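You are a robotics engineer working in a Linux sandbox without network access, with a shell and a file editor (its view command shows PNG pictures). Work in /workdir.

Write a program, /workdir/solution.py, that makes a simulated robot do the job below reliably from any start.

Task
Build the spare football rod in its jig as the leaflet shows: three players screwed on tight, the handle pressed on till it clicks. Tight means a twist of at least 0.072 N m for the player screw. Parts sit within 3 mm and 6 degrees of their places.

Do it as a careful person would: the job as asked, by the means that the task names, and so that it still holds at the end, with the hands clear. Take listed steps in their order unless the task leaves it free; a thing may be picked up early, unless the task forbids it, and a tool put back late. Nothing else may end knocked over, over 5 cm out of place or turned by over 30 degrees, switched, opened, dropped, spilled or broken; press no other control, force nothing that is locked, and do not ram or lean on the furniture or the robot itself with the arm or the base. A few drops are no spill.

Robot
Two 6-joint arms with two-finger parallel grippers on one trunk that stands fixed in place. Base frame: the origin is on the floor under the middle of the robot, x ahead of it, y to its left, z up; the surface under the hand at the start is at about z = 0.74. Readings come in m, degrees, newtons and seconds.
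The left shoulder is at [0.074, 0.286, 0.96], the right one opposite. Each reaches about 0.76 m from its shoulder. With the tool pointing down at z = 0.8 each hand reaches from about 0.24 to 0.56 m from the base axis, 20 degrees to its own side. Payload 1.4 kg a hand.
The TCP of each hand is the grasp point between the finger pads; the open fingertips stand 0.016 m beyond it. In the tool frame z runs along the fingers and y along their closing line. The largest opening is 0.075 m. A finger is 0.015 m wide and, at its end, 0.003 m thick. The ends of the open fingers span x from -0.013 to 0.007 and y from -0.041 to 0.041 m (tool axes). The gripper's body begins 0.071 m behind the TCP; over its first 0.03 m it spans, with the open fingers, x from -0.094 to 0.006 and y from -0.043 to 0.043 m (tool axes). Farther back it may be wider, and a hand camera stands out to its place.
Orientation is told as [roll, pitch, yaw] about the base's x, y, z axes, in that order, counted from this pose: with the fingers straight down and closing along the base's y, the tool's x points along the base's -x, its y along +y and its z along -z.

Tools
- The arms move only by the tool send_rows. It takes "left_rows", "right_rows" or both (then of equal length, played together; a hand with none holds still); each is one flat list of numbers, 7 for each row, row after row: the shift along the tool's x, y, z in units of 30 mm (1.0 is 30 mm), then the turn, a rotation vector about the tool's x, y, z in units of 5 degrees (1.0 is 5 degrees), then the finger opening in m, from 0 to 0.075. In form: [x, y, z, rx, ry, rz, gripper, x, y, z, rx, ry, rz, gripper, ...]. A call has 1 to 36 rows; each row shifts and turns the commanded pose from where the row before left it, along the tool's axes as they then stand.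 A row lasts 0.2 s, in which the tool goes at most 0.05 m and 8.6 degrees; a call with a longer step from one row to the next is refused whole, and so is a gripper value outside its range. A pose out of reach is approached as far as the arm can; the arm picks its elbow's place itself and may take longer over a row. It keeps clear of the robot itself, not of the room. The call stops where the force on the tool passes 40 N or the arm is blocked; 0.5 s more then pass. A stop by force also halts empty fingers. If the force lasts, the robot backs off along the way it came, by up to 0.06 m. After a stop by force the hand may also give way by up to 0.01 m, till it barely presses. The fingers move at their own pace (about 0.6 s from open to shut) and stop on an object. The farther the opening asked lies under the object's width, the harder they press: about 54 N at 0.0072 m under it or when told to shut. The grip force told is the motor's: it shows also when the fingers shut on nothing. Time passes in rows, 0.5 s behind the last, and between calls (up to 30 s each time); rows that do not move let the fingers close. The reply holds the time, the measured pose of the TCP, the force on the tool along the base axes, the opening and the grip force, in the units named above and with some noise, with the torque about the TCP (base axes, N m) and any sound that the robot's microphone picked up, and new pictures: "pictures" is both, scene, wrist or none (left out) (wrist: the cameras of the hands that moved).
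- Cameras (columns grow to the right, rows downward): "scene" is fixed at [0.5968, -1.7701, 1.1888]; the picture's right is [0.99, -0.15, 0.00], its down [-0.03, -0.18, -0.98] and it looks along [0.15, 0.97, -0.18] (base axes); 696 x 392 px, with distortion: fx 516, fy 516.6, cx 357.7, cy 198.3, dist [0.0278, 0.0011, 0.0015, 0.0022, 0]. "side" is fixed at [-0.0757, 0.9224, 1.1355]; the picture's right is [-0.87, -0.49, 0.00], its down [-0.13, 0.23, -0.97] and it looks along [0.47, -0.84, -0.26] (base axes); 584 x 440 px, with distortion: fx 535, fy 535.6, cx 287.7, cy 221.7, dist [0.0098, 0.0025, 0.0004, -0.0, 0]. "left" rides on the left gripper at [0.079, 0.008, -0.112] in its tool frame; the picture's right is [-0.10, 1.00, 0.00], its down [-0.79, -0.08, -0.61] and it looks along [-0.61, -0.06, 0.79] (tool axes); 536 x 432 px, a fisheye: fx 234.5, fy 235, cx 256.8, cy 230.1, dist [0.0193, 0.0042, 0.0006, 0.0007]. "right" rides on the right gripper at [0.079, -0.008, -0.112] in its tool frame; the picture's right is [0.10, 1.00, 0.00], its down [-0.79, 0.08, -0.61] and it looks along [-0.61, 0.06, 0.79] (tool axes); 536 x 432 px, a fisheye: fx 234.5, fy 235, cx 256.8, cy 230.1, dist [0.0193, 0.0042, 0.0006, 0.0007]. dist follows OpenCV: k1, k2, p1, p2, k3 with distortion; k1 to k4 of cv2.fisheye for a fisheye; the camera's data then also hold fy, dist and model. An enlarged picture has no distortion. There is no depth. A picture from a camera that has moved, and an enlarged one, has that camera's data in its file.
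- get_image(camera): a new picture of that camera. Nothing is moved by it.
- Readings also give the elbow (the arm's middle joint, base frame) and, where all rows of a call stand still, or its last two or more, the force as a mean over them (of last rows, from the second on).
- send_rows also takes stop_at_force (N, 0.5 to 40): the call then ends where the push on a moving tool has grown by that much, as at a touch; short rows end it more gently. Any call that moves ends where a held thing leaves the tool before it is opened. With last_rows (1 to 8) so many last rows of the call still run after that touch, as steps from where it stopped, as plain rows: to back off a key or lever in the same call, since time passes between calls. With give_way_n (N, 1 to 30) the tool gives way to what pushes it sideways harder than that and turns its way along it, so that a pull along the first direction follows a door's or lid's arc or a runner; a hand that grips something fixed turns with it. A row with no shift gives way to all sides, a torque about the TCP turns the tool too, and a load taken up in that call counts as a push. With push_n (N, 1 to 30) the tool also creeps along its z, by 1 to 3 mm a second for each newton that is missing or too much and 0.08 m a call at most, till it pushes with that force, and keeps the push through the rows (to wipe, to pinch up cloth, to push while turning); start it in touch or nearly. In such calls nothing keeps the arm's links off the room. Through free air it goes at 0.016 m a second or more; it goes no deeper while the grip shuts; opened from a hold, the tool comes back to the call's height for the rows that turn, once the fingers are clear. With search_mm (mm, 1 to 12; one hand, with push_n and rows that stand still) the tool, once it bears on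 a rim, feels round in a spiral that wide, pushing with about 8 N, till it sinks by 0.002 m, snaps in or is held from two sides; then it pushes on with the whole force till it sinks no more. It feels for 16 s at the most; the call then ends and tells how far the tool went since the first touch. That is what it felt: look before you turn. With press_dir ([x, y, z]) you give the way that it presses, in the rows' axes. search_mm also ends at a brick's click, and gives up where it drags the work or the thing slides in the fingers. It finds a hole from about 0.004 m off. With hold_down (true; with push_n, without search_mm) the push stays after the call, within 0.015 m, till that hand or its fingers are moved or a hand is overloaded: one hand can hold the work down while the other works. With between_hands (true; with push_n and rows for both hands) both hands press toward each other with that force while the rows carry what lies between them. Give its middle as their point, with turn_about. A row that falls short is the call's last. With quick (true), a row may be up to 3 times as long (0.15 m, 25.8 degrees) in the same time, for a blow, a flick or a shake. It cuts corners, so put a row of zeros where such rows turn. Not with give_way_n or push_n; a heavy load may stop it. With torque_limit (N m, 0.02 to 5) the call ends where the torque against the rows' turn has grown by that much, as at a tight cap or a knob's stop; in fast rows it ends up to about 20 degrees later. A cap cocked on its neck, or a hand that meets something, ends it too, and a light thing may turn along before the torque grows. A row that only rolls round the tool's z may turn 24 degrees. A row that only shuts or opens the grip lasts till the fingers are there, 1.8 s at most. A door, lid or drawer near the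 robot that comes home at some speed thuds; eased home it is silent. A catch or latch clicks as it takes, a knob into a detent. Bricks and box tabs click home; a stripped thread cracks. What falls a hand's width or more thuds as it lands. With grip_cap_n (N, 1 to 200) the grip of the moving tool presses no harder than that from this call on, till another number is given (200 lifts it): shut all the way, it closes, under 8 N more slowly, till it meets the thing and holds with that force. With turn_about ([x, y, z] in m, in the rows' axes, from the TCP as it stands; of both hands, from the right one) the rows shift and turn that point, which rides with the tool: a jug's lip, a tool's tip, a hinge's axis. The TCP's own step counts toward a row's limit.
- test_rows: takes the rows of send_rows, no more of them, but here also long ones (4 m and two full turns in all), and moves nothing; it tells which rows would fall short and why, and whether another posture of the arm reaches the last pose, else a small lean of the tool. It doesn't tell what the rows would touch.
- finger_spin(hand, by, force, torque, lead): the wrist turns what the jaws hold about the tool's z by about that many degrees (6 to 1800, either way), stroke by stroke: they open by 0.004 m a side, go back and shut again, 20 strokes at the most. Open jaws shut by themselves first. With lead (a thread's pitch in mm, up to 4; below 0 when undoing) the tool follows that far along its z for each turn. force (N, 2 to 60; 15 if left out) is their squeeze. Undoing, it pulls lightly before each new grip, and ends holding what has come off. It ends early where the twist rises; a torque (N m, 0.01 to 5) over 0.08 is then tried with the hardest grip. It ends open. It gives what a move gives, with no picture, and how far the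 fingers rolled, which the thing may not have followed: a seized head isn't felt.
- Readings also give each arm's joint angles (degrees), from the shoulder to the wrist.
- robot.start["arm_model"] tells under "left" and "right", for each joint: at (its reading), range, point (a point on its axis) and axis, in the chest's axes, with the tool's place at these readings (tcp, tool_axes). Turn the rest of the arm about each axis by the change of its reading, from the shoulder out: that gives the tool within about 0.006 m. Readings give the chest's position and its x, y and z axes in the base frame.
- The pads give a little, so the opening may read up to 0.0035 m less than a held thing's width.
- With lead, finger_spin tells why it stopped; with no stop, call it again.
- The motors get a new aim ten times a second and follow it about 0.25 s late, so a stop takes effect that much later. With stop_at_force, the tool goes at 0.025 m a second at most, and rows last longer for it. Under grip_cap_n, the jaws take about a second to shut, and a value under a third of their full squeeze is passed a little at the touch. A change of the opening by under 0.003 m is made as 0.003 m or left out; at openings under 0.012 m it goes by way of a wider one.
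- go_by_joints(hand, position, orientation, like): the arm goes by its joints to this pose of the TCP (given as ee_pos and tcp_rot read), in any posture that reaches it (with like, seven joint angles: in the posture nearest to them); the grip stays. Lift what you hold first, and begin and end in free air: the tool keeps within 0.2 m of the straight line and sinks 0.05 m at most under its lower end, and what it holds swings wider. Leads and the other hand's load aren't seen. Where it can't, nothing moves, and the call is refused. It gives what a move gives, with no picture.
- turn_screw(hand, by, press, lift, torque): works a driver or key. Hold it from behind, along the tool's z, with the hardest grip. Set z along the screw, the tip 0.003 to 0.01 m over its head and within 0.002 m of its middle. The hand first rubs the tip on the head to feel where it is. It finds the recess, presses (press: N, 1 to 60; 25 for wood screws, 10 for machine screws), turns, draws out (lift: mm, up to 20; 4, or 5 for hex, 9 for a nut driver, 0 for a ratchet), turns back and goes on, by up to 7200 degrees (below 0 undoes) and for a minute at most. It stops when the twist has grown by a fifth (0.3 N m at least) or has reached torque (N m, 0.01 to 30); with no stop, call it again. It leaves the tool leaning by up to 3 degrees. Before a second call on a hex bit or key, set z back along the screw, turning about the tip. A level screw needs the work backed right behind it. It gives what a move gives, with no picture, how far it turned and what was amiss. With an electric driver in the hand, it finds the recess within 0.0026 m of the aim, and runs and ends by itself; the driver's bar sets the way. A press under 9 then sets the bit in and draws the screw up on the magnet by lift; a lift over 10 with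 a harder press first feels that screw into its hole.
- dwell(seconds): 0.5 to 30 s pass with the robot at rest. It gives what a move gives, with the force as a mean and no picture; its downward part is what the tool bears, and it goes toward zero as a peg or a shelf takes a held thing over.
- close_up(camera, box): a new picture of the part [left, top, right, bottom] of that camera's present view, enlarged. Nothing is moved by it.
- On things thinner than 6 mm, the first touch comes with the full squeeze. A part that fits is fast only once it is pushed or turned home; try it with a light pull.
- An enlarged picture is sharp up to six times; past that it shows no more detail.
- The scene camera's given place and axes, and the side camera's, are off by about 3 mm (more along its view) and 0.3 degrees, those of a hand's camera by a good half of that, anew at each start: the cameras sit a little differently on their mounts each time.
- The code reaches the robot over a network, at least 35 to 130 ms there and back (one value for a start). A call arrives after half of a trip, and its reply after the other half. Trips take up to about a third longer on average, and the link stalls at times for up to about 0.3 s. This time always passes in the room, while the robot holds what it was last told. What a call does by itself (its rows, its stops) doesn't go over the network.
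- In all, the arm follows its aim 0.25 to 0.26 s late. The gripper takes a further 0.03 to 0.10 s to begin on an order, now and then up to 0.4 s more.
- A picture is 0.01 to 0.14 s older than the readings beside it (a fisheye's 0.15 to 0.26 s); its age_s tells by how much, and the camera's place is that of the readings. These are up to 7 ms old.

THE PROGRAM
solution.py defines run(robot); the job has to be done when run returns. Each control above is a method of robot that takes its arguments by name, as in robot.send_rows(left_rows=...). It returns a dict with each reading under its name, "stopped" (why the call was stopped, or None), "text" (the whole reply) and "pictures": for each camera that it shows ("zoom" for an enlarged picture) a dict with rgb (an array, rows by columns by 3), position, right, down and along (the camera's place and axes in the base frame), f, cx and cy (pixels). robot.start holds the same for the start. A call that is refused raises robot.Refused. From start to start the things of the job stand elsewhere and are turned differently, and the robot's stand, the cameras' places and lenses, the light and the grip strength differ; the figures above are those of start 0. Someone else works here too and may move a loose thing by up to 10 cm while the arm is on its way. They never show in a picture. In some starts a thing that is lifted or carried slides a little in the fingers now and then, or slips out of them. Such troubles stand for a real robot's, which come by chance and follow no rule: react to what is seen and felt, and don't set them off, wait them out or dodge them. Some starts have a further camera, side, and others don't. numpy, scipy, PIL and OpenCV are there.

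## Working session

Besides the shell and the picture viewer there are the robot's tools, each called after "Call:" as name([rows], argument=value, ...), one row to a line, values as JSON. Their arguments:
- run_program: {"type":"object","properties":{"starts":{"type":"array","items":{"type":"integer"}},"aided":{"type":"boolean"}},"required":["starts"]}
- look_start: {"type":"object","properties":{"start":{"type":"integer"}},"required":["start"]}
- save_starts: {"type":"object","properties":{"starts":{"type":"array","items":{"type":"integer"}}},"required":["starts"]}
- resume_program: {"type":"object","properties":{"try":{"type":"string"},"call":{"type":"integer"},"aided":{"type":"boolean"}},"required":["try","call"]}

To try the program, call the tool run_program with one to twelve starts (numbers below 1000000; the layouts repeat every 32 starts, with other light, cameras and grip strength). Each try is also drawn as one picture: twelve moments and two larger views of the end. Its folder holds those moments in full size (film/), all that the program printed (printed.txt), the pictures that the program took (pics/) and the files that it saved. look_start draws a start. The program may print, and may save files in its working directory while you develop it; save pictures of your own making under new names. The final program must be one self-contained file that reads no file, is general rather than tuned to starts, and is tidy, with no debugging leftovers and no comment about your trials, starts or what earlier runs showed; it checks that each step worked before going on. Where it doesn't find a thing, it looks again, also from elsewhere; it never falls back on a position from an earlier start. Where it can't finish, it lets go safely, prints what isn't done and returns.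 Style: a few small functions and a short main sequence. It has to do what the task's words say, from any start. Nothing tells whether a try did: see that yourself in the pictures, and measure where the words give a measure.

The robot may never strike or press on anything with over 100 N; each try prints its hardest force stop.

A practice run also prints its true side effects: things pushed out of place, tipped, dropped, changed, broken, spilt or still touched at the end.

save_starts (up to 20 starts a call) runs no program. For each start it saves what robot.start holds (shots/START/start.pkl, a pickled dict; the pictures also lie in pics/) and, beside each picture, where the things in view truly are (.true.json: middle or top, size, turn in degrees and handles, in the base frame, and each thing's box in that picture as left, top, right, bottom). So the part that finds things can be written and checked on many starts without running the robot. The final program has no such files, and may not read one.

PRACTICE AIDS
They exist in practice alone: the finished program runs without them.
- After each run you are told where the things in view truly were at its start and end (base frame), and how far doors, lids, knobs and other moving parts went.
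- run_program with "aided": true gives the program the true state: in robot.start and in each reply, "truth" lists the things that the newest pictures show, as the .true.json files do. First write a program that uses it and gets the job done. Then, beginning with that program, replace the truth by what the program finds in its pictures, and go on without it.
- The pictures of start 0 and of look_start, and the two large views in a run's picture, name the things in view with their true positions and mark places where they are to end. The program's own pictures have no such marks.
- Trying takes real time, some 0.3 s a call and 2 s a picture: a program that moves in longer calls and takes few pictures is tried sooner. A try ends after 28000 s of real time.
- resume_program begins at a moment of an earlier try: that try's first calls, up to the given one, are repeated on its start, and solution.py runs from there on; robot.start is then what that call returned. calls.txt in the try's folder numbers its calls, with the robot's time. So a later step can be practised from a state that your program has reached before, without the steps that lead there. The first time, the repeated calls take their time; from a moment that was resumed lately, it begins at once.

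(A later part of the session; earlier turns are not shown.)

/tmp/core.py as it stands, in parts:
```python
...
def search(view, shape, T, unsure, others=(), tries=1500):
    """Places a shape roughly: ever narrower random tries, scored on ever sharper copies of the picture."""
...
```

```bash
cd /workdir; cat src/g_carry.py
```

```text
# ---------------------------------------------------------------- taking things and putting them down

HOVER, PUSH = 40 * MM, 35 * MM
ALONG_SCREW = turn(Y, 90) @ turn(Z, 180) @ shift(x=4 * MM, z=-10 * MM)


class Grips:
    """Ways to hold a thing: the tool's `poses` in the thing's frame, the same once the jaws have `shut`, the `widths`
    between the pads, the `openings` on the way in and what each `costs`. Only the `fine` ones serve to build with;
    by then the tool sits on the thing as `used` tells."""

    def __init__(self, shape, *families, used=None):
        low, high = np.swapaxes(shape.solids, 0, 1) + [[[-MM]], [[MM]]]
        rows = [row for row in itertools.chain(*families)
                for points in [apply(row[0], np.vstack([finger(side, row[3], BLADE) for side in (1, -1)]))[:, None]]
                if not ((points > low) & (points < high)).all(-1).any()]
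        self.poses, self.shut, self.widths, self.openings, self.costs, self.fine = map(np.array, zip(*rows))
        self.used = self.poses if used is None else np.broadcast_to(used, self.poses.shape)


def flat_grips(x, low, width, yaws, skews, tilts, leans, fine):
    """Grips across a thing at x that keep the fingertips over the height `low`."""
    for yaw, skew, tilt, lean, gap in itertools.product(yaws, skews, tilts, leans, (16, 8)):
        sine, cosine = np.abs(np.sin(np.radians([skew, tilt, lean]))), np.cos(np.radians(skew))
        opening = (width + gap + 16 * sine[0]) / cosine + 12 * sine[2]
        tip = np.array([x, 0, low + 6 * sine[1] + opening / 2 * sine[2]]) * MM
        cost = abs(tilt - tilts[0]) / 10 + abs(lean) / 3 + abs(skew) / 5 + (gap < 10) * 2 + (not fine) * 2 + (width < 6) * 2
        yield hand_at(tip, yaw + skew, tilt, lean), hand_at(tip, yaw, tilt, lean), width * MM, min(opening, 75) * MM, cost, fine


def half_grips(shape, low, tips, *more):
    tilts, skews = (5, -20, -10, 0, 10, 15, 20, 25, 30, 35, 40, 45), (0, 15, -15, 30, -30)
    return Grips(shape, flat_grips(-17, tips, 30, (0, 180), (0,), tilts, (0,), True),
                 flat_grips(-16, low + 2, 30, (0, 180), skews, tilts, (0, 10, -10), False),
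                 flat_grips(-50, low + 1.5, 15.7, (0, 180), skews, tilts, (0, 10, -10), False),
                 *(flat_grips(*family, (90, -90), (0,), tilts, (0,), False) for family in more))


def rod_grips():
    for tilt, lean, depth in itertools.product((0, -10, 10, 20), range(-50, 51, 5), (8, 6.5, 5)):
        T = hand_at(-36 * MM * X, 180, tilt, lean) @ shift(z=depth * MM)
        yield T, T, 16 * MM, 24 * MM, abs(lean) / 15 + abs(tilt) / 10 - depth / 2 + 4, True


def handle_grips():
    tilts = (0, -10, 10, 20, 30)
    return Grips(HANDLE, *(flat_grips(x, -9, 31, (180,), (0,), (20, 15, 25, 10), (0,), True) for x in (18, 8)),
                 *(flat_grips(x, -9, 31, (0, 180), (0, 15, -15), tilts, (0,), False) for x in (0, -25, 25)))


def screw_grips():
    """To build with, a screw is held by its head, with its tip toward the camera and the hand leaning away from it."""
    flat = inv(lying(4.8, 4.35)) @ shift(z=TABLE)
    for tilt, gap in itertools.product((-22, -27, -16, -10, -5), (12, 7)):
        T = flat @ hand_at(2 * MM * X, 180, tilt) @ shift(x=6 * MM)
        yield T, T, 9 * MM, (9 + gap) * MM, abs(tilt + 22) / 4 + (gap < 10) * 2, True
    tilts, across, leans = (0, -20, -10, 10, 20, 30, 35, 40, 45, 50), ((0, 180), (0, 15, -15, 30, -30, 45, -45)), (0, 10, -10)
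    for x, thickness, yaws, skews, leans in ((5, 9, *across, leans), (13, 5, *across, leans + (20, -20)), (24, 5, *across, leans),
                                         (15.5, 31, (90, -90), (0, 15, -15), (0,))):
        for T, _, width, opening, cost, _ in flat_grips(x, 0, thickness, yaws, skews, tilts, leans, False):
            T = flat @ pose(p=(1.6 + 9.7 * T[2, 0]) * MM * unit(T[:3, 0] * (1, 1, 0))) @ T
            if opening * abs(T[2, 1]) < 6.5 * MM:
                yield T, T, width, opening, cost + 15 * abs(T[2, 1]), False


GRIPS = {BACK: half_grips(BACK, -14, -6, (22, -6, 28)), FRONT: half_grips(FRONT, 0, 5, (-2.5, 11, 39)),
         RESTING_ROD: Grips(RESTING_ROD, rod_grips()), SCREW: Grips(SCREW, screw_grips(), used=ALONG_SCREW), HANDLE: handle_grips()}
GRIPS[ROD] = GRIPS[RESTING_ROD]


def strain(arm, relief, tools, openings):
    """What it costs an arm to come down to each of these poses; infinite where it cannot."""
    q, above = arm.joints(tools), arm.joints(pose(p=HOVER * upward(tools)) @ tools)
    openings = np.broadcast_to(openings, tools.shape[:-2])
    cost = np.maximum(12 - np.minimum(spare(q), spare(above)), 0) / 2
    fine = (cost < 4.5) & arm.reaches(above)
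    fine[fine] = relief.admits(arm, q[fine], openings[fine], relief.tight)
    cost[fine] += 5 * ~relief.admits(arm, q[fine], openings[fine], relief.easy)
    return np.where(fine, cost, np.inf)


def free_places(thing, relief):
    """Places on the table, at any heading, where the thing would lie well clear of all else."""
    x, y, yaw = np.meshgrid(np.arange(NEAR[0] + 0.03, 0.1, 0.025), np.arange(NEAR[1] + 0.1, FAR[1] - 0.08, 0.03), np.arange(0, 360, 30.0))
    places = (shift(x, y) @ turn(Z, yaw) @ LOOKS[thing.shape][0]).reshape(-1, 4, 4)
    points = apply(places, thing.skin()[::5]) * (1, 1, 0) + (TABLE + 7 * MM) * Z
    clear = np.all([relief.room(relief.wide, points + step) > 0 for step in round_about(0, 0.008)], 0)
    return places[clear & (points[..., 0].min(-1) > NEAR[0] + 0.012)]


def plan(bench, thing, goals, later=()):
    """Chooses a thing's next move: to one of its goals, or else to a place on the table from which it can be taken
    to one. `later` are things that will be in the way by then. Gives the cost, arm, grip, place and whether it is a goal."""
    grips, now, then = GRIPS[thing.shape], Relief(bench.but(thing)), Relief(bench.but(thing) + list(later))
    arms, fine = bench.arms, np.flatnonzero(grips.fine)
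    costs = grips.costs + 2 * thing.troubles * bench.rng.random(len(grips.costs))
    failed = sum(12 * (apart(thing.T @ grips.poses, tool)[1] < 18) for tool in thing.shunned)
    take = np.array([strain(arm, now, thing.T @ grips.poses, grips.openings) + costs + failed for arm in arms])
    give = np.full(take.shape + (len(goals),), np.inf)
    for k, arm in enumerate(arms):
        give[k, fine] = strain(arm, then, goals @ grips.used[fine, None], grips.openings[fine, None])
    direct = take[..., None] + give + (np.inf if later else 0)
    k, n, goal = np.unravel_index(direct.argmin(), direct.shape)
    best = direct.min(), arms[k], n, goals[goal], True
    if best[0] > 12 and thing.shape not in (ROD, RESTING_ROD):
        places = free_places(thing, then)
        way = 10 * (apart(places, thing.T)[0] + apart(places, goals[0])[0])
        places, way = places[np.argsort(way)[:900]], np.sort(way)[:900]
        legs = []
        for leg in (take, give.min(-1) + costs):
            pairs = [(k, n) for k in (0, 1) for n in np.argsort(leg[k])[:8] if np.isfinite(leg[k, n])]
            legs.append((pairs, np.array([strain(arms[k], then, places @ grips.shut[n], grips.openings[n]) + leg[k, n] for k, n in pairs])))
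        (pairs, first), (_, second) = legs
        if len(first) and len(second):
            total = first + second.min(0) + way + 4
            pair, place = np.unravel_index(total.argmin(), total.shape)
            if total.min() < best[0]:
                best = total.min(), arms[pairs[pair][0]], pairs[pair][1], places[place], False
    return best


def handiest(bench, shape, goals):
    """The loose thing of a kind that lies in the way at its goal, or else is the easiest to bring there.
    One that gave much trouble on the table is sought afresh."""
    doubtful = [thing for thing in bench.loose(shape) if thing.troubles > 2 and (shape is SCREW or thing.T[2, 3] < -0.02)]
    bench.things, bench.doubtful = bench.but(*doubtful), bench.doubtful + [thing.T for thing in doubtful]
    for look in (survey, find_on_board):
        if not bench.loose(shape):
            look(bench)
    if not bench.loose(shape):
        raise Trouble('the part was not found')
    away = {thing: apart(thing.T, goals[0])[0] for thing in bench.loose(shape)}
    return min(away, key=lambda thing: (away[thing] > 0.045, plan(bench, thing, goals)[0] + 10 * away[thing] + 3 * thing.troubles))


def is_there(bench, view, thing, radius, turned=180):
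    """Finds a thing at or near its old place; one that lies on the jig may lie aslant."""
    if thing.shape in (ROD, RESTING_ROD):
        return thing.shape is RESTING_ROD and refine(bench, view, thing, doubt((0.6, 2, 0.5), (0.2, 0.1, 0.2)))
    if thing.shape is SCREW:
        near = turned < 90 and refine(bench, view, thing, doubt((5, 5, 0.1), (0.1, 0.1, 4), shift(x=-15 * MM)), least=0.64)
    else:
        doubts = [doubt((3, 3, 1.5), (1, 1, 3))] + [doubt((6, 10, 4), (6, 4, 6))] * bool(thing.T[2, 3] > -0.01)
        near = any(refine(bench, view, thing, unsure) for unsure in doubts)
    return near or find_near(bench, view, thing, radius, turned)


def seek(bench, thing):
    """Looks where a thing lies now: at its old place, and round it from other sides."""
    before = thing.T
    for radius, side in ((0.02, ABOVE), (0.11, ABOVE), (0.11, RIGHT), (0.11, LEFT), (0.11, NEARSIDE)):
        middle = apply(thing.T, thing.skin().mean(0))
        view = bench.look_at(middle, 0.2 + radius, (0.05 if thing.shape is SCREW else 0.1) + radius / 2, side)
        if is_there(bench, view, thing, radius):
            if apart(before, thing.T)[0] > 0.02:
                thing.shunned = []
            for block in bench.all(SCREW_BLOCK) + bench.all(TOOL_BLOCK):
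                if apart(block.T, thing.T)[0] < 0.15:
                    refine(bench, view, block, doubt((4, 4, 0.5), (0.2, 0.2, 0.5)))
            return find_bore(bench, thing) if thing.shape is HANDLE else None
    bench.things.remove(thing)
    raise Trouble('it is not where it was')


def around(thing):
    return np.vstack(thing.boxes())


def check_hold(bench, arm, view, unsure):
    """Sees how the held thing sits in the hand."""
    if not any(refine(bench, view, arm.held, unsure * size ** 2) for size in (1, 4)):
        raise Trouble('it does not sit right in the hand')
    arm.hold = inv(arm.tool) @ arm.held.T


def sliding(arm):
    """How a thing may slide and turn between the pads."""
    return doubt((1.5, 0.5, 1.5), (1, 3, 1), shift(z=-0.01) @ arm.hold)


def reach_for(bench, arm, thing, n):
    """Brings the open fingers round a thing, for its nth grip, looking twice on the way."""
    grips, small = GRIPS[thing.shape], thing.shape is SCREW
    grip, up, planned = grips.poses[n], upward(thing.T @ grips.poses[n]), thing.T
    bench.travel(arm, arm.joints(pose(p=HOVER * up) @ thing.T @ grip))
    arm.wide = grips.openings[n]
    arm.grip(arm.wide)
    for lift in (16 * MM, 0):
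        view = arm.look(around(thing), 20)
        hidden = small and view.without(bench.but(thing)).sees(view.project(around(thing))).mean() < 0.7
        if hidden or not is_there(bench, view, thing, 0.012, 24):
            if not hidden and thing.shape not in (ROD, RESTING_ROD):
                raise Trouble('it is not where it was')
            bench.fix(arm, view)
        if np.greater(apart(planned, thing.T), (0.013, 15)).any():
            thing.shunned = []
            raise Trouble('it has moved')
        arm.land(pose(p=lift * up) @ thing.T @ grip, (3 if lift else 1.3) * MM, small and not lift)
    note('grip', arm, thing, grip)
    if apart(arm.tool, thing.T @ grip)[0] > 7 * MM:
        raise Trouble('the hand does not get down to it')


def take(bench, arm, thing, n):
    """Shuts the hand on a thing that lies there, with its nth grip."""
    grips = GRIPS[thing.shape]
    grip, (under, over) = grips.poses[n], (3.7, 2) if grips.fine[n] else (7.5, 12)
    thing.shunned.append(thing.T @ grip)
    reach_for(bench, arm, thing, n)
    if thing.shape is SCREW:
        if not grips.fine[n]:
            arm.grip(max(grips.widths[n] + 5 * MM, 13 * MM))
        thing.T = shift(z=apply(arm.tool, TIP * Z)[2] - apply(thing.T @ grip, TIP * Z)[2]) @ thing.T
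    off = untwist(inv(thing.T @ grip) @ arm.tool) * (1, 0, 1, 0, 1, 0)
    arm.grip(0)
    note('width', arm.width)
    if not max(grips.widths[n] - under * MM, 1.2 * EMPTY) < arm.width < grips.widths[n] + over * MM:
        raise Trouble('the fingers did not shut on it')
    arm.held, arm.hold, arm.source, thing.shunned = thing, inv(grips.shut[n] @ twist(off)), thing.T, []
    arm.carry()


def lift(bench, arm):
    """Lifts the held thing off the table, drawing it out first if something stands over it."""
    relief, skin = Relief(bench.but(arm.held)), apply(arm.held.T, arm.held.skin())
    steps = np.vstack([np.zeros(3)] + [size * turn(Z, np.arange(0, 360, 45))[:, :3, 0] for size in (0.005, 0.01, 0.02)])
    aside = steps[np.argmax(relief.room(relief.easy, skin + steps[:, None] + 8 * MM * Z) > 0)]
    if aside.any():
        arm.glide(pose(p=aside + MM * Z) @ arm.tool, step=0.003)
    arm.rise(HOVER * Z)


def let_go(arm, place=None):
    """Opens the hand and takes it clear; what it held then lies at `place`."""
    if place is not None:
        arm.held.T = place
    arm.held = None
    arm.send([arm.aim] * 3, arm.wide, load=np.zeros((2, 3)))
    if arm.tool[2, 3] < 0.045:
        arm.rise(HOVER * upward(arm.tool), step=0.006)


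def lay(bench, arm, place):
    """Lays the held thing on the table."""
    bench.travel(arm, arm.joints(shift(z=HOVER) @ place @ inv(arm.hold)))
    arm.glide(shift(z=-1.5 * MM) @ place @ inv(arm.hold), step=0.004)
    let_go(arm, place)


def carry_over(arm, place):
    """Lifts the held rod over all else and carries it, level, to above a place."""
    for T in (arm.held.T, place):
        arm.glide(shift(z=38 * MM - T[2, 3]) @ T @ inv(arm.hold), step=0.008)


def awkwardness(bench, relief, shape, T):
    """What the five best grips on a thing at T cost on average; 30 if there is none."""
    grips = GRIPS[shape]
    costs = [strain(arm, relief, T @ grips.poses, grips.openings) + grips.costs for arm in bench.arms]
    return np.minimum(np.sort(costs, axis=None)[:5], 30).mean()


def ways_out(bench, thing, relief):
    """The clear ways over the table that take a thing to where grips get at it better, and what each costs."""
    skin, now = apply(thing.T, thing.skin()), awkwardness(bench, relief, thing.shape, thing.T)
    for way in turn(Z, heading(thing.T) + np.arange(0, 360, 22.5))[:, :3, 0]:
        costs = []
        for length in np.arange(1, 9) * PUSH / 2:
            if relief.room(relief.tight, skin + length * way + 4 * MM * Z) < 0 or min(costs, default=30) < 10:
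                break
            costs.append(awkwardness(bench, relief, thing.shape, pose(p=length * way) @ thing.T))
        if min(costs, default=now) < now - 3:
            yield way, np.min(costs + 2 * np.arange(len(costs))) + 6 * abs(way @ thing.T[:3, 0])


def plan_push(bench, thing):
    """Chooses how the shut fingers can push a thing, with as steep a face as may be: the arm, its first pose and the way."""
    relief, crowded, skin = Relief(bench.but(thing)), Relief(bench.things), apply(thing.T, thing.skin())
    yaw, tilt, lean = (a.ravel() for a in np.meshgrid(np.arange(0, 360, 15.0), np.arange(-25, 51, 7.5), np.arange(-55, 56, 5.0)))
    middle, best, hands = skin.mean(0), [(np.inf,)], hand_at(np.zeros(3), yaw, tilt, lean)
    blade = apply(hands, np.vstack([finger(side, 0, BLADE) for side in (1, -1)]))
    height = blade[..., 2] - blade[..., 2].min(1, keepdims=True)
    for way, price in ways_out(bench, thing, relief):
        foot, brow = (np.where(height < top, blade @ way, -1).max(1) for top in (2.5 * MM, 12 * MM))
        rear = ((skin - middle) @ way)[np.abs((skin - middle) @ np.cross(Z, way)) < 0.012].min()
        starts = pose(p=middle * (1, 1, 0) + np.outer(rear - brow - 3 * MM, way) + np.outer(TABLE - blade[..., 2].min(1), Z)) @ hands
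        for arm in bench.arms:
            cost = strain(arm, crowded, starts, 0) + price + (brow - foot) / MM + (np.abs(tilt) + np.abs(lean)) / 20
            for part in (0.3, 0.6, 1.2):
                cost[cost < np.inf] += strain(arm, relief, pose(p=part * PUSH * way) @ starts[cost < np.inf], 0) / 3
            best.append((cost.min() + 3 * bench.rng.random(), arm, starts[cost.argmin()], way))
    cost, *push = min(best, key=lambda b: b[0])
    return push if np.isfinite(cost) else None


def push_out(bench, thing, arm, start, way):
    """Pushes a thing that is hard to get at out into the open."""
    note('PUSH OUT', arm.hand, place_text(thing.T), place_text(start @ inv(pose(DOWN))), way)
    arm.wide, before = 0, thing.T
    arm.grip(0)
    bench.travel(arm, arm.joints(pose(p=HOVER * upward(start)) @ start))
    is_there(bench, arm.look(around(thing), 20), thing, 0.012, 24)
    start = pose(p=np.subtract(*apply(np.array([thing.T, before]), [thing.skin().mean(0)])[:, 0]) * (1, 1, 0)) @ start
    arm.land(pose(p=16 * MM * upward(start)) @ start, 3 * MM)
    arm.land(start, 3 * MM, touch=True)
    arm.glide(pose(p=1.25 * PUSH * way - 4 * MM * Z) @ start, step=0.003)
    thing.T, thing.shunned = pose(p=0.7 * PUSH * way) @ thing.T, []
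    let_go(arm)


def move(bench, thing, goals, later=()):
    """Takes a thing up. If the hand can then bring it to one of its goals, gives that arm and goal; else lays it handier."""
    seek(bench, thing)
    cost, arm, n, place, direct = plan(bench, thing, goals, later)
    awkward = awkwardness(bench, Relief(bench.but(thing)), thing.shape, thing.T) > 19 - 4 * thing.troubles
    push = awkward and plan_push(bench, thing)
    if push:
        return push_out(bench, thing, *push)
    if np.isinf(cost):
        raise Trouble('no hand gets at it')
    note('plan', arm, thing, n, place, direct, cost)
    take(bench, arm, thing, n)
    lift(bench, arm)
    return (arm, place) if direct else lay(bench, arm, place)


def fetch(bench, shape, goals):
    """Brings a loose thing of a kind into a hand that can take it to one of its goals; gives that arm and goal."""
    thing = bench.busy = handiest(bench, shape, goals)
    for _ in range(8):
        taken = move(bench, thing, goals)
        if taken:
            return taken
    raise Trouble('it could not be taken')


def put_aside(bench, arm):
    """Lays the held thing on a free place, as flat and as low as the hand's hold on it allows."""
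    thing, relief, ways = arm.held, Relief(bench.but(arm.held)), []
    places = free_places(thing, relief)
    places = places[np.argsort(apart(places, thing.T)[0])[:1500]]
    for pitch, gap in ((0, 0), (0, 5), (20, 3), (40, 3), (60, 3), (-20, 3), (0, 12)):
        tilted = places @ turn(Y, pitch)
        tilted = shift(z=TABLE + gap * MM - apply(tilted[0], thing.skin())[:, 2].min()) @ tilted
        cost = strain(arm, relief, tilted @ inv(arm.hold), arm.wide) + 20 * apart(places, thing.T)[0] + bench.rng.random(len(places))
        ways.append((cost.min() + abs(pitch) / 3 + gap, tilted[cost.argmin()], places[cost.argmin()]))
    cost, tilted, place = min(ways, key=lambda way: way[0])
    if np.isinf(cost):
        raise Trouble('no place was found to lay it down')
    lay(bench, arm, tilted)
    thing.T = place


def free_hands(bench):
    """Lays down what a hand still holds, and takes the hands clear."""
    for arm in bench.arms:
        thing = arm.held
        if thing and arm.width < EMPTY:
            let_go(arm, shift(*thing.T[:2, 3]) @ turn(Z, heading(thing.T)) @ LOOKS.get(thing.shape, [np.eye(4)])[0])
        elif thing and thing.shape is ROD:
            carry_over(arm, arm.source)
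            arm.glide(arm.source @ inv(arm.hold), step=0.004)
            let_go(arm, arm.source)
        elif thing:
            if thing.T[2, 3] < 0.05:
                lift(bench, arm)
            put_aside(bench, arm)
        elif not arm.parked:
            let_go(arm)
```

```bash
cd /workdir; cat src/e_bench.py src/f_find.py
```

```text
# ---------------------------------------------------------------- the bench and the ways over it

ABOVE, LEFT, RIGHT, NEARSIDE = (0, -15), (-70, 20), (70, 20), (0, 25)


class Thing:
    def __init__(self, shape, T):
        self.shape, self.T, self.placed, self.troubles, self.shunned = shape, T, False, 0, []

    def __iter__(self):
        return iter((self.shape, self.T))

    def boxes(self):
        return [apply(self.T, list(itertools.product(*solid.T))) for solid in self.shape.solids]

    def skin(self):
        return np.vstack([grid(*solid, 0.012) for solid in self.shape.solids])


class Relief:
    """How high things stand over each mm of the table, with three widths of margin."""
    CORNER, SIZE = np.array([-0.45, -0.85]), np.array([900, 1700])

    def __init__(self, things):
        top = np.full(self.SIZE, TABLE - 1.5 * MM, np.float32)
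        for box in sorted((box for thing in things for box in thing.boxes()), key=lambda box: box[:, 2].max()):
            cv2.fillConvexPoly(top, cv2.convexHull(self.cell(box)[:, ::-1].astype(np.int32)), box[:, 2].max())
        self.tight, self.easy, self.wide = (cv2.dilate(top, np.ones((n, n), np.uint8)) for n in (2, 7, 25))
        self.wide += 6 * MM

    def cell(self, points):
        return np.clip((points[..., :2] - self.CORNER) / MM + 0.5, 0, self.SIZE - 1).astype(int)

    def room(self, heights, points):
        """How far each set of points stays above the things."""
        cell = self.cell(points)
        return (points[..., 2] - heights[cell[..., 0], cell[..., 1]]).min(-1)

    def admits(self, arm, q, opening, heights, load=None, margin=0):
        """Whether the arm is in reach and clear at each of these readings; the fingertips and their load keep over `heights`."""
        fine = arm.reaches(q)
        tool, chain = arm.at(q[fine]), frames(q[fine] + arm.error[OFFSET])
        opening, margin = (np.broadcast_to(value, fine.shape)[fine] for value in (opening, margin))
        over_shanks = self.easy if heights is self.tight else self.wide
        parts = [(over, finger(side, opening[:, None, None], part)) for over, part in ((heights, BLADE), (over_shanks, SHANK)) for side in (1, -1)]
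        parts += [(self.wide, WRIST)] + ([] if load is None else [(heights, load)])
        room = [self.room(over, apply(tool, part)) for over, part in parts]
        room += [self.room(self.wide, apply(link, part) + arm.error[BASE]) for link, part in zip(chain[2:], (FOREARM, WRIST_MOTOR))]
        fine[fine] = np.min(room, 0) > margin
        return fine


class Bench:
    """The two arms and all that is known to be on the table."""

    def __init__(self, robot):
        self.arms = [Arm(robot, 'left'), Arm(robot, 'right')]
        self.things, self.doubtful, self.done, self.busy, self.surveys = [], [], set(), None, 0
        self.sides, self.rng = [ABOVE, RIGHT, LEFT, NEARSIDE], np.random.default_rng(0)
        self.jig, self.unseen = self.add(JIG, np.eye(4)), self.add(UNSEEN, shift(z=TABLE))

    def add(self, shape, T):
        self.things.append(Thing(shape, T))
        return self.things[-1]

    def all(self, shape):
        return [thing for thing in self.things if thing.shape is shape]

    def loose(self, shape):
        return [thing for thing in self.all(shape) if not thing.placed]

    def lacks(self, shape):
        return len(self.all(shape)) < (3 if shape in (BACK, FRONT, SCREW) else 1)

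    def but(self, *skip):
        return [thing for thing in self.things if thing not in skip]

    def travel(self, arm, *goals):
        """Takes the arm to the first of these readings to which there is a clear way; the other arm makes room."""
        for other in self.arms:
            if other is not arm and not other.parked:
                self.park(other)
        self.route(arm, goals)
        arm.parked = False

    def park(self, arm):
        self.route(arm, [np.array([55 * arm.side, 0, 105, 75, 0, 0.0])])
        arm.parked = True

    def route(self, arm, goals):
        relief, up = Relief(self.but(arm.held)), np.array([0, -1, 0, 0.5, 0, 0])
        load = apply(arm.hold, arm.held.skin()) if arm.held else None
        for _, goal, size in itertools.product(range(3), goals, (0, 2, 4, 7, 11, 16, 24, 34)):
            detours = size * (up + 0.45 * self.rng.normal(size=(24, 2, 6)) * (np.arange(24) > 0)[:, None, None])
            for detour in detours[:1 if size == 0 else None]:
                corners = [arm.q, *(detour + [arm.q, goal]), goal]
                way = np.vstack([np.linspace(a, b, int(np.abs((b - a) / STRIDE).max()) + 2)[1:] for a, b in zip(corners, corners[1:])])
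                out = np.minimum(*(apart(forward(way), forward(q))[0] for q in (arm.q, goal)))
                middle, margin = out > 0.02, np.clip(0.4 * (out - 0.03), 0, 0.022)
                if (relief.admits(arm, way[middle], arm.width, relief.wide, load, margin[middle]).all()
                        and relief.admits(arm, way[:-1][~middle[:-1]][1:], arm.width, relief.tight, load).all()):
                    with contextlib.suppress(OutOfReach):
                        return arm.follow(np.vstack([way[1:-1:2], goal]))
                    break
        raise Trouble('no clear way was found')

    def fix(self, arm, view):
        return arm.fix(view, self.but(self.jig, self.unseen))

    def look_at(self, point, distance, radius, side=ABOVE, arms=None):
        """An enlarged view round a point, from as near as an arm gets to that `side`: the hand's yaw and tilt."""
        relief, best = Relief(self.things), []
        for farther, arm in itertools.product((0, 0.05, 0.11), arms or self.arms):
            bearing = np.degrees(np.arctan2(*(point - arm.error[BASE])[1::-1]))
            yaw, tilt = (a.ravel() for a in np.meshgrid(np.arange(-90, 91, 15.0), np.arange(-20, 51, 5.0)))
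            hands = hand_at(np.zeros(3), bearing + yaw, tilt)
            sight = apply(hands, CAMERA + np.linspace(0, distance + farther, 60)[:, None] * unit((-0.27, 0, 1)))
            hands, sight = pose(p=point - sight[:, -1]) @ hands, sight + point - sight[:, -1:]
            q = arm.joints(hands)
            cost = np.abs(tilt - side[1]) + 0.15 * np.abs(yaw - side[0]) + 8 * arm.parked + 500 * farther
            for heights in (relief.tight, relief.easy, relief.wide - 6 * MM):
                cost += np.clip(-3000 * relief.room(heights, np.where(sight[..., 2:] > point[2] + 0.018, sight, sight[:, :1])), 0, 25)
            cost += 1000 * ~(relief.admits(arm, q, arm.width, relief.wide) & (spare(q) > 4))
            best.append((cost.min(), q[np.argsort(cost)[:min(8, np.sum(cost < 1000))]], arm))
        cost, q, arm = min(best, key=lambda b: b[0])
        if cost > 1000:
            raise Trouble('no arm can look there')
        self.travel(arm, *q)
        view = arm.look(round_about(point, radius))
        self.fix(arm, view)
        return view


# ---------------------------------------------------------------- finding things

def find_jig(arm, view):
    """Matches a plan of the board, light wood with dark nests, for each likely error of the camera's axes."""
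    step, eye = 3 * MM, view.eye
    corner = np.array([-0.105, -0.25])
    x, y = np.meshgrid(np.arange(corner[0], 0.065, step), np.arange(corner[1], 0.305, step), indexing='ij')
    board = np.full(x.shape, 0.4, np.float32)
    for (low, high), shade in [(JIG.solids[-2], 1)] + [(solid, 0) for solid in JIG.dark]:
        board[(x > low[0] - MM) & (x < high[0] + MM) & (y > low[1] - MM) & (y < high[1] + MM)] = shade
    board -= cv2.GaussianBlur(board, (0, 0), 8)
    best = []
    for angles in itertools.product((-5, -2.5, 0, 2.5, 5), (-5, -2.5, 0, 2.5, 5), (-8, -4, 0, 4, 8)):
        view.eye = pose(Rotation.from_euler('xyz', angles, degrees=True).as_matrix() @ eye[:3, :3], eye[:3, 3])
        points, colour, seen = view.plan(corner - (0.15, 0.25), (0.2, 0.55), BOARD + 4 * MM, step)
        wood = np.log(np.maximum(colour[..., 0] - 0.5 * colour[..., 2], 0) + 20)
        wood = (wood - cv2.GaussianBlur(wood * seen, (0, 0), 8) / (cv2.GaussianBlur(seen * np.float32(1), (0, 0), 8) + 1e-3)) * seen
        match = cv2.matchTemplate(wood.astype(np.float32), board, cv2.TM_CCOEFF_NORMED)
        off = np.linalg.norm(points[:match.shape[0], :match.shape[1], :2] - corner, axis=-1)
        match[off > 0.07 + 3 * arm.unsure[0, 0] ** 0.5] = -1
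        place = points[np.unravel_index(match.argmax(), match.shape)][:2] - corner
        best.append((match.max(), eye @ inv(view.eye) @ shift(*place)))
    view.eye = eye
    return any(arm.fix(view, guess=guess, unsure=doubt(4, 1.5)) for _, guess in sorted(best, key=lambda b: -b[0])[:3])


def ramp(value, low, high):
    return np.clip((value - low) / (high - low), 0, 1)


def marks(view):
    """How blue, wooden, orange, red and rough each pixel is."""
    size = max(1.0, view.lens['f'] * -view.eye[2, 2] / (view.eye[2, 3] - TABLE) / 1900)
    log = np.log(cv2.GaussianBlur(view.rgb, (0, 0), 0.8 * size ** 0.5) + 12)
    warm, green, light = log[..., 0] - log[..., 2], log[..., 1] - (log[..., 0] + log[..., 2]) / 2, log.mean(-1)
    grey = (np.abs(warm) < 0.2) & (np.abs(green) < 0.1) & (light > np.median(light) - 0.4)
    warm, green, light = (value - np.median(value[grey]) for value in (warm, green, light))
    rough = cv2.GaussianBlur(np.abs(light - cv2.GaussianBlur(light, (0, 0), 2 * size ** 0.5)), (0, 0), 1.5 * size)
    rough = ramp(rough - 2 * np.median(rough), 0.01 / size, 0.055 / size)
    red = ramp(-green, 0.15, 0.3)
    return dict(blue=ramp(-warm, 0.3, 0.55), wood=ramp(warm, 0.07, 0.16) * (1 - red), orange=ramp(warm, 0.45, 0.65) * (1 - red),
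                red=red, rough=cv2.morphologyEx(rough, cv2.MORPH_CLOSE, np.ones((int(4 * size) | 1,) * 2)))


def lying(height, pitch=0):
    return shift(z=TABLE + height * MM) @ turn(Y, pitch)


# For each kind: how it lies on the table, the heights at which it is sought, and the patches
# (mark, from x, to x, half width, weight) of its look from above; later patches are painted over earlier ones.
HALF_LOOK = [('blue', -85, 30, 24, -0.7), ('blue', -22, 17, 15, 1), ('blue', -61, -37, 8, 1)]
ROD_LOOK = [('rough', -345, 285, 14, -0.5), ('rough', -330, 270, 8, 1), ('red', -285, -275, 8, 20)]
LOOKS = {
    BACK: (lying(14), (11,), HALF_LOOK),
    FRONT: (lying(0), (11,), HALF_LOOK),
    HANDLE: (lying(15.5), (16,), [('orange', -62, 62, 27, -0.7), ('orange', -50, 50, 15, 1)]),
    SCREWDRIVER: (lying(15), (18,), [('red', -60, 65, 24, -0.3), ('red', -48, -26, 15, 1), ('red', 34, 54, 10, 1), ('rough', 62, 150, 3, 1)]),
    SCREW_BLOCK: (lying(20), (20,), [('wood', -30, 30, 60, -0.4), ('wood', -20, 20, 50, 1), ('rough', -23, 23, 53, 3), ('rough', -17, 17, 47, 0)]),
    TOOL_BLOCK: (lying(70), (0, 70), [('wood', -62, 62, 45, -0.7), ('wood', -52, 52, 35, 1), ('red', -40, 52, 30, 1)]),
    RESTING_ROD: (lying(22), (22,), ROD_LOOK),
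    LOOSE_ROD: (lying(8), (8,), ROD_LOOK),
    LEAFLET: (lying(0), (2,), [('rough', -14, 0, 210, -0.5), ('rough', -2, 3, 210, 1)]),
    SCREW: (shift(x=-15 * MM) @ lying(4.8, 4.35), (3.5,), [('rough', *patch) for patch in (
        (-21, 22, 11, -0.8), (-21, 22, 8, -0.5), (-21, 22, 6.5, -0.3), (-18, 19, 5, 0), (-29, -19, 5, -1), (20, 30, 5, -1),
        (-15, 16, 3.5, 1), (-15.5, -10, 5.5, 1))]),
}
ROUGHLY = {BACK: doubt((3, 3, 1.5), (1, 1, 5)), FRONT: doubt((3, 3, 1.5), (1, 1, 5)), HANDLE: doubt((3, 3, 1.5), (10, 1, 5)),
           SCREW: doubt((1, 1.2, 0.1), (0.1, 0.1, 6), shift(x=-15 * MM))}


def plan_of(views, mark, low, high, heights, step, hidden, floor=TABLE):
    """The mean of a mark over the views, as seen from above; what the `hidden` things cover is left out."""
    x, y = np.meshgrid(np.arange(low[0], high[0], step), np.arange(low[1], high[1], step), indexing='ij')
    total, weight = np.zeros(x.shape), np.full(x.shape, 0.01)
    for view in views:
        view.marks = view.marks or marks(view)
        bare = view.without(hidden, floor)
        pixels = [view.project(np.stack([x, y, np.full(x.shape, floor + z * MM)], -1)) for z in heights]
        seen = np.all([bare.sees(p) for p in pixels], 0) / ((x - view.eye[0, 3]) ** 2 + (y - view.eye[1, 3]) ** 2 + 0.01) ** 2
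        total += seen * np.min([sample(view.marks[mark], p) for p in pixels], 0)
        weight += seen
    near, far = (BOARD_NEAR, BOARD_FAR) if floor == BOARD else (NEAR, FAR + 0.1 * X[:2])
    return (total / weight * (x > near[0]) * (x < far[0]) * (y > near[1]) * (y < far[1])).astype(np.float32)


def spot(views, shape, low, high, hidden=(), headings=range(0, 360, 8), step=1.5 * MM, count=1, floor=TABLE):
    """The likeliest places of a thing that lies on the floor between two corners, with their scores (1 is a full match)."""
    origin, heights, patches = LOOKS[shape]
    corners = np.array([(x, y, 0) for _, a, b, w, _ in patches for x in (a, b) for y in (w, -w)]) * MM
    reach = np.ceil(np.abs(apply(turn(Z, list(headings)), corners)).max((0, 1))[:2] / step).astype(int)
    plans = {mark: plan_of(views, mark, low - reach * step, high + reach * step, heights, step, hidden, floor) for mark in {p[0] for p in patches}}
    cells = np.stack(np.meshgrid(*(np.arange(-n, n + 1) * step / MM for n in reach), indexing='ij'), -1)
    best = way = -1.0
    for angle in headings:
        x, y = np.moveaxis(cells @ turn(Z, angle)[:2, :2], -1, 0)
        paint = {mark: np.zeros(x.shape, np.float32) for mark in plans}
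        for mark, a, b, w, weight in patches:
            paint[mark] += (weight - paint[mark]) * np.clip(0.5 + np.minimum(np.minimum(x - a, b - x), w - np.abs(y)) * MM / step, 0, 1)
        score = sum(cv2.matchTemplate(plans[mark], paint[mark], cv2.TM_CCORR) for mark in plans) / sum(p[p > 0].sum() for p in paint.values())
        way, best = np.where(score > best, angle, way), np.maximum(score, best)
    found = []
    for _ in range(count):
        cell = np.unravel_index(best.argmax(), best.shape)
        place = shift(*(low + np.array(cell) * step), floor - TABLE) @ turn(Z, way[cell])
        found.append((best[cell], place @ origin))
        cv2.fillConvexPoly(best, cv2.convexHull(((apply(place, corners)[:, 1::-1] - low[::-1]) / step).astype(np.int32)), -1)
    return found


def calibrate(bench):
    """Finds the jig, and lets each arm learn its errors from several views of it."""
    left, right = bench.arms
    if not find_jig(left, left.look()):
        raise Trouble('the jig was not found')
    right.error[BASE] = left.error[BASE] + np.subtract(SHOULDERS['right'], SHOULDERS['left'])
    right.unsure[BASE, BASE] = left.unsure[BASE, BASE] + np.eye(3) * 0.006 ** 2
    find_jig(right, right.look())
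    for arm in bench.arms:
        arm.find_fingers()
        for y, side in ((0.19, ABOVE), (0.05, RIGHT), (0.15, LEFT), (0.1, ABOVE)):
            bench.look_at(np.array([-0.02, arm.side * y, BOARD]), 0.22, 0.12, side, [arm])
        arm.find_fingers()


def refine(bench, view, thing, unsure, least=0.5):
    """Fits a thing's outline near where it is thought to be; says whether enough of it is there."""
    T, share, _ = fit(view, thing.shape, thing.T, unsure, bench.but(thing, bench.unseen))
    note('refine', view, thing, T, share)
    if share > least:
        thing.T = T
    return share > least


def shows_bore(bench, view, handle, T):
    """Whether the end that a handle at T turns to x has the bore, which is shaded unevenly; None if that end does not show."""
    face = apply(T, 50 * MM * X + np.arange(1, 10)[:, None, None] * MM * turn(X, np.arange(0, 360, 10.0))[:, :3, 1])
    pixels = view.project(face)
    if unit(view.eye[:3, 3] - face[0, 0]) @ T[:3, 0] > 0.3 and view.without(bench.but(handle, bench.unseen)).sees(pixels).all():
        light = np.log(sample(cv2.GaussianBlur(view.rgb, (0, 0), 1), pixels).mean(-1) + 12)
        note('bore', np.ptp(np.percentile(light, (8, 92))))
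        return bool(np.ptp(np.percentile(light, (8, 92))) > 0.3)


def find_bore(bench, handle):
    """Looks at an end of the handle to learn which way round it lies; if neither shows, the way to the rod will tell."""
    for side, way in itertools.product((ABOVE, LEFT, RIGHT, NEARSIDE), (0, 180)):
        with contextlib.suppress(Trouble):
            view = bench.look_at(apply(handle.T @ turn(Z, way), 0.09 * X), 0.17, 0.07, side)
            found = refine(bench, view, handle, doubt((3, 3, 1.5), (10, 1, 3)))
            bore = shows_bore(bench, view, handle, handle.T @ turn(Z, way)) if found else None
            if bore is not None:
                handle.T = handle.T @ turn(Z, way + 180 * (not bore))
                return


def find_near(bench, view, thing, radius, turned=180, others=()):
    """Seeks a thing within the radius of where it was, on the table or on the board; gives its score, or 0 if it is not there."""
    place, small, hidden = thing.T @ inv(LOOKS[thing.shape][0]), thing.shape is SCREW, bench.but(thing, bench.unseen) + list(others)
    floors = [(TABLE, NEAR - 0.01, FAR), (BOARD, BOARD_NEAR, BOARD_FAR)][::-1 if place[2, 3] > 0.02 else 1]
    for floor, low, high in floors[:1 if radius < 0.05 else 2]:
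        low, high = np.maximum(place[:2, 3] - radius, low), np.minimum(place[:2, 3] + radius, high)
        headings = heading(place) + np.arange(-turned, turned + 1, 4 if small else 8)
        if (high > low + 2 * MM).all():
            (score, T), = spot([view], thing.shape, low, high, hidden, headings, (0.5 if small else 1.5) * MM, 1, floor)
            note('near', view, thing, T, score)
            if score > (0.5 if turned > 90 else 0.4):
                thing.T = T @ turn(Z, 180 * (thing.shape is HANDLE and T[:3, 0] @ thing.T[:3, 0] < 0))
                return score * (refine(bench, view, thing, ROUGHLY[thing.shape]) or small)
    return 0


def find_halves(bench, views):
    """A front has a light stripe where a back is blue."""
    for score, T in spot(views, BACK, NEAR, FAR, bench.things, count=6):
        stripe = apply(T, -16 * MM * X)[:2]
        front = plan_of(views, 'blue', stripe - 2 * MM, stripe + 3 * MM, (13,), MM, ()).mean() < 0.75
        shape, T = (FRONT, T @ shift(z=-14 * MM)) if front else (BACK, T)
        if score > 0.45 and bench.lacks(shape):
            bench.add(shape, T)


def find_fixture(bench, views, shape, places, unsure):
    """Of some likely places of a thing, takes the one where most of its outline shows in the three best views."""
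    found = []
    for _, T in places:
        best = sorted(views, key=lambda view: len(outline(view, shape, T, bench.things)[0]))[-3:]
        fits = [fit(view, shape, T, unsure, bench.things)[:2] for view in best]
        found.append((np.mean([share for _, share in fits]), max(fits[::-1], key=lambda f: f[1])[0]))
    share, T = max(found, key=lambda f: f[0])
    note('block', place_text(T), share)
    if share > (0.6 if shape is RESTING_ROD else 0.75) - 0.1 * bench.surveys:
        return bench.add(shape, T)


def find_rod(bench, views):
    """Finds the rod in its rest, and the leaflet behind it."""
    places = spot(views, RESTING_ROD, np.array([0.05, -0.15]), np.array([0.25, 0.25]), bench.things, np.arange(75, 105, 0.5), count=4)
    rod = find_fixture(bench, views, RESTING_ROD, places, doubt((10, 10, 1), (0.5, 0.5, 1.5)))
    if rod and bench.lacks(LEAFLET):
        (_, T), = spot(views, LEAFLET, np.array([rod.T[0, 3] + 0.025, -0.2]), np.array([0.3, 0.16]), bench.things, range(-16, 17))
        bench.add(LEAFLET, T)


def fit_through(views, shape, T, unsure, others):
    """Fits an outline in one view after the other; gives the mean share that was found, and the pose."""
    shares = []
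    for view in views * 2:
        T, share, information = fit(view, shape, T, unsure, others)
        unsure = np.linalg.inv(np.linalg.inv(unsure) + information / 16) + doubt(0.7, 0.1)
        shares.append(share)
    note('through', place_text(T), np.round(shares, 2))
    return np.mean(shares[len(views):]), T


def shows_hole(bench, view, rod):
    return refine(bench, view, rod, doubt((2, 0.3, 0.3), (4, 0.05, 0.05)), least=0.7)


def find_roll(bench, rod):
    """Learns how far a rod has rolled. What it mirrors runs along it in streaks, and only a hole breaks them."""
    outward, broken = turn(X, np.arange(-90, 270, 3.0))[:, :3, 2], 0
    skin = apply(rod.T, 8 * MM * outward[:, None] + np.arange(-9, 9.1, 0.5)[:, None] * MM * X)
    for side in (NEARSIDE, RIGHT, ABOVE):
        view = bench.look_at(rod.T[:3, 3], 0.16, 0.05, side)
        facing = outward @ rod.T[:3, :3].T @ unit(view.eye[:3, 3] - rod.T[:3, 3]) > 0.1
        steps = np.abs(np.diff(sample(view.rgb, view.project(skin)), axis=1)).sum(-1)
        broken += facing[:, None] * (ramp(steps, 20, 90) - 0.12)
    broken = sum(np.roll(broken[:60] + broken[60:], step, (0, 1)) for step in itertools.product(range(-6, 7), repeat=2))
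    row, column = np.unravel_index(broken.argmax(), broken.shape)
    note('roll', 3 * row - 90, column / 2 - 8.75, broken.max())
    rod.T = rod.T @ shift(x=(column / 2 - 8.75) * MM) @ turn(X, 3 * row - 90)
    shows_hole(bench, view, rod)


def find_loose_rod(bench, rod):
    """Finds the rod after it has left the hand: on the table, in its rest, in the grooves or on the halves."""
    spots = ((-0.25, ABOVE), (-0.25, NEARSIDE), (-0.25, RIGHT), (0, ABOVE), (0.2, ABOVE), (0.2, NEARSIDE))
    views = [bench.look_at(np.array([0.05, y, BOARD]), 0.3, 0.16, side) for y, side in spots]
    places = [T for floor in (TABLE, -30 * MM, -8 * MM, 0) for _, T in
              spot(views, LOOSE_ROD, np.array([-0.15, -0.1]), np.array([0.25, 0.2]), (), np.arange(80, 100, 0.5), floor=floor)]
    share, T = max((fit_through(views, LOOSE_ROD, T, doubt(4, (0.1, 1, 1)), bench.but(rod)) for T in places), key=lambda f: f[0])
    if share < 0.45:
        raise Trouble('the rod was not found')
    rod.T = T
    find_roll(bench, rod)


def find_block(bench, views, shape):
    places = [place for headings in ((0,), (90,), range(0, 180, 3)) for place in spot(views, shape, NEAR, FAR, bench.things, headings, count=3)]
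    find_fixture(bench, views, shape, places, doubt((10, 10, 1), (0.5, 0.5, 5)))


def find_screws(bench, views):
    """Looks closely at each place that may hold a screw, and keeps the likeliest; one that gave trouble counts for less."""
    wanted, found = 3 - len(bench.all(SCREW)), []
    for rough, T in spot(views, SCREW, NEAR, FAR, bench.things, step=MM, count=8):
        screw = Thing(SCREW, T)
        if rough > 0.25 and sum(score > 0.7 for score, _ in found) < wanted:
            with contextlib.suppress(Trouble):
                view = bench.look_at(apply(T, 15 * MM * X), 0.2, 0.055)
                score = find_near(bench, view, screw, 0.02, others=[other for _, other in found])
                found += [(score - 0.3 * any(apart(screw.T, place)[0] < 0.03 for place in bench.doubtful), screw)] if score else []
    bench.things += [screw for _, screw in sorted(found, key=lambda f: -f[0])[:wanted]]


def find_on_board(bench):
    """Looks the jig's board over for parts that have fallen on it."""
    for y in NESTS:
        view = bench.look_at(np.array([-0.02, y, BOARD]), 0.25, 0.12, bench.sides[0])
        for shape in filter(bench.lacks, (BACK, FRONT, HANDLE, SCREW)):
            thing = Thing(shape, shift(-0.02, y, BOARD - TABLE) @ LOOKS[shape][0])
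            if find_near(bench, view, thing, 0.11):
                bench.things.append(thing)


def survey(bench):
    """Looks the table over, each time from another side, and adds what it shows beyond the things that are known."""
    tiles = ((-.16, -.55), (.02, -.58), (.06, -.45), (-.16, -.35), (-.02, -.33), (.15, -.35), (.15, -.15), (-.16, -.15),
             (-.16, .05), (.15, .05), (.15, .25), (-.16, .25), (-.16, .42), (.06, .42))
    views = [bench.look_at(np.array([x, y, TABLE]), 0.3, 0.125, bench.sides[0]) for x, y in tiles]
    bench.sides, bench.surveys = bench.sides[1:] + bench.sides[:1], bench.surveys + 1
    bench.things = bench.but(bench.unseen)
    if bench.lacks(RESTING_ROD) and bench.lacks(ROD):
        find_rod(bench, views)
    find_halves(bench, views)
    for shape in filter(bench.lacks, (HANDLE, SCREWDRIVER)):
        (score, T), = spot(views, shape, NEAR, FAR, bench.things, range(0, 360, 3))
        if score > 0.5:
            bench.add(shape, T)
    for shape in filter(bench.lacks, (TOOL_BLOCK, SCREW_BLOCK)):
        find_block(bench, views, shape)
    if any(map(bench.lacks, (LEAFLET, TOOL_BLOCK, SCREW_BLOCK))):
        bench.things.append(bench.unseen)
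        raise Trouble("the leaflet or a tool's block was not found")
    find_screws(bench, views)
```

```bash
cd /workdir; cat > /tmp/t4.py <<'E'
import re,os,sys,numpy as np
for run in sorted(os.listdir('/workdir/runs')):
    if run[:3] not in sys.argv[1].split(','): continue
    step=None; out=[]; seq={}
    for l in open(f'/workdir/runs/{run}/notes.txt'):
        g=re.search(r'STEP (\d+)',l)
        if g: step=int(g[1])%100
        g=re.search(r'refine front (\S+) \((\S+) (\S+) (\S+) \| (\S+) (\S+) (\S+)\)',l)
        if g and step in (13,14,15): seq.setdefault(step,[]).append((float(g[4]),float(g[6])))
    print(run,[ ''.join('P' if abs(z)>1.8 or abs(p)>2.2 else '.' for z,p in s) for s in seq.values()])
E
python3 /tmp/t4.py 047,042
```

```text
042_start14 ['.....................', '.................', '...................']
042_start15 ['...............', '..................', '.....................']
042_start16 []
042_start17 ['.................', '................', '....................']
042_start19 ['.....P.............', '....................', '...................']
042_start21 ['................', '................', '................']
042_start39 []
042_start46 ['....................', '....................', '.....................']
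042_start47 ['.................', '..................', '.....................']
042_start48 []
042_start51 ['....................', '......P..............', '................']
042_start52 ['................', '................', '.................']
047_start22 ['....................', '........................', '...................']
047_start23 ['..................', '..................', '.....................']
047_start24 ['..................', '.................', '...................']
047_start25 ['.................', '......................', '.......................']
047_start26 ['.................', '.P..........P........', '...........................']
047_start27 ['....................', '...................', '....................']
047_start28 ['....................', '............P..........', '....................']
047_start29 ['.................', '...................', '.....P.............']
047_start30 ['...............', '................P.....', '..................']
047_start31 ['....................', '.......................', '....................']
047_start78 ['.................', '...................', '........................']
047_start80 ['.......................', '.........................', '......................']
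```

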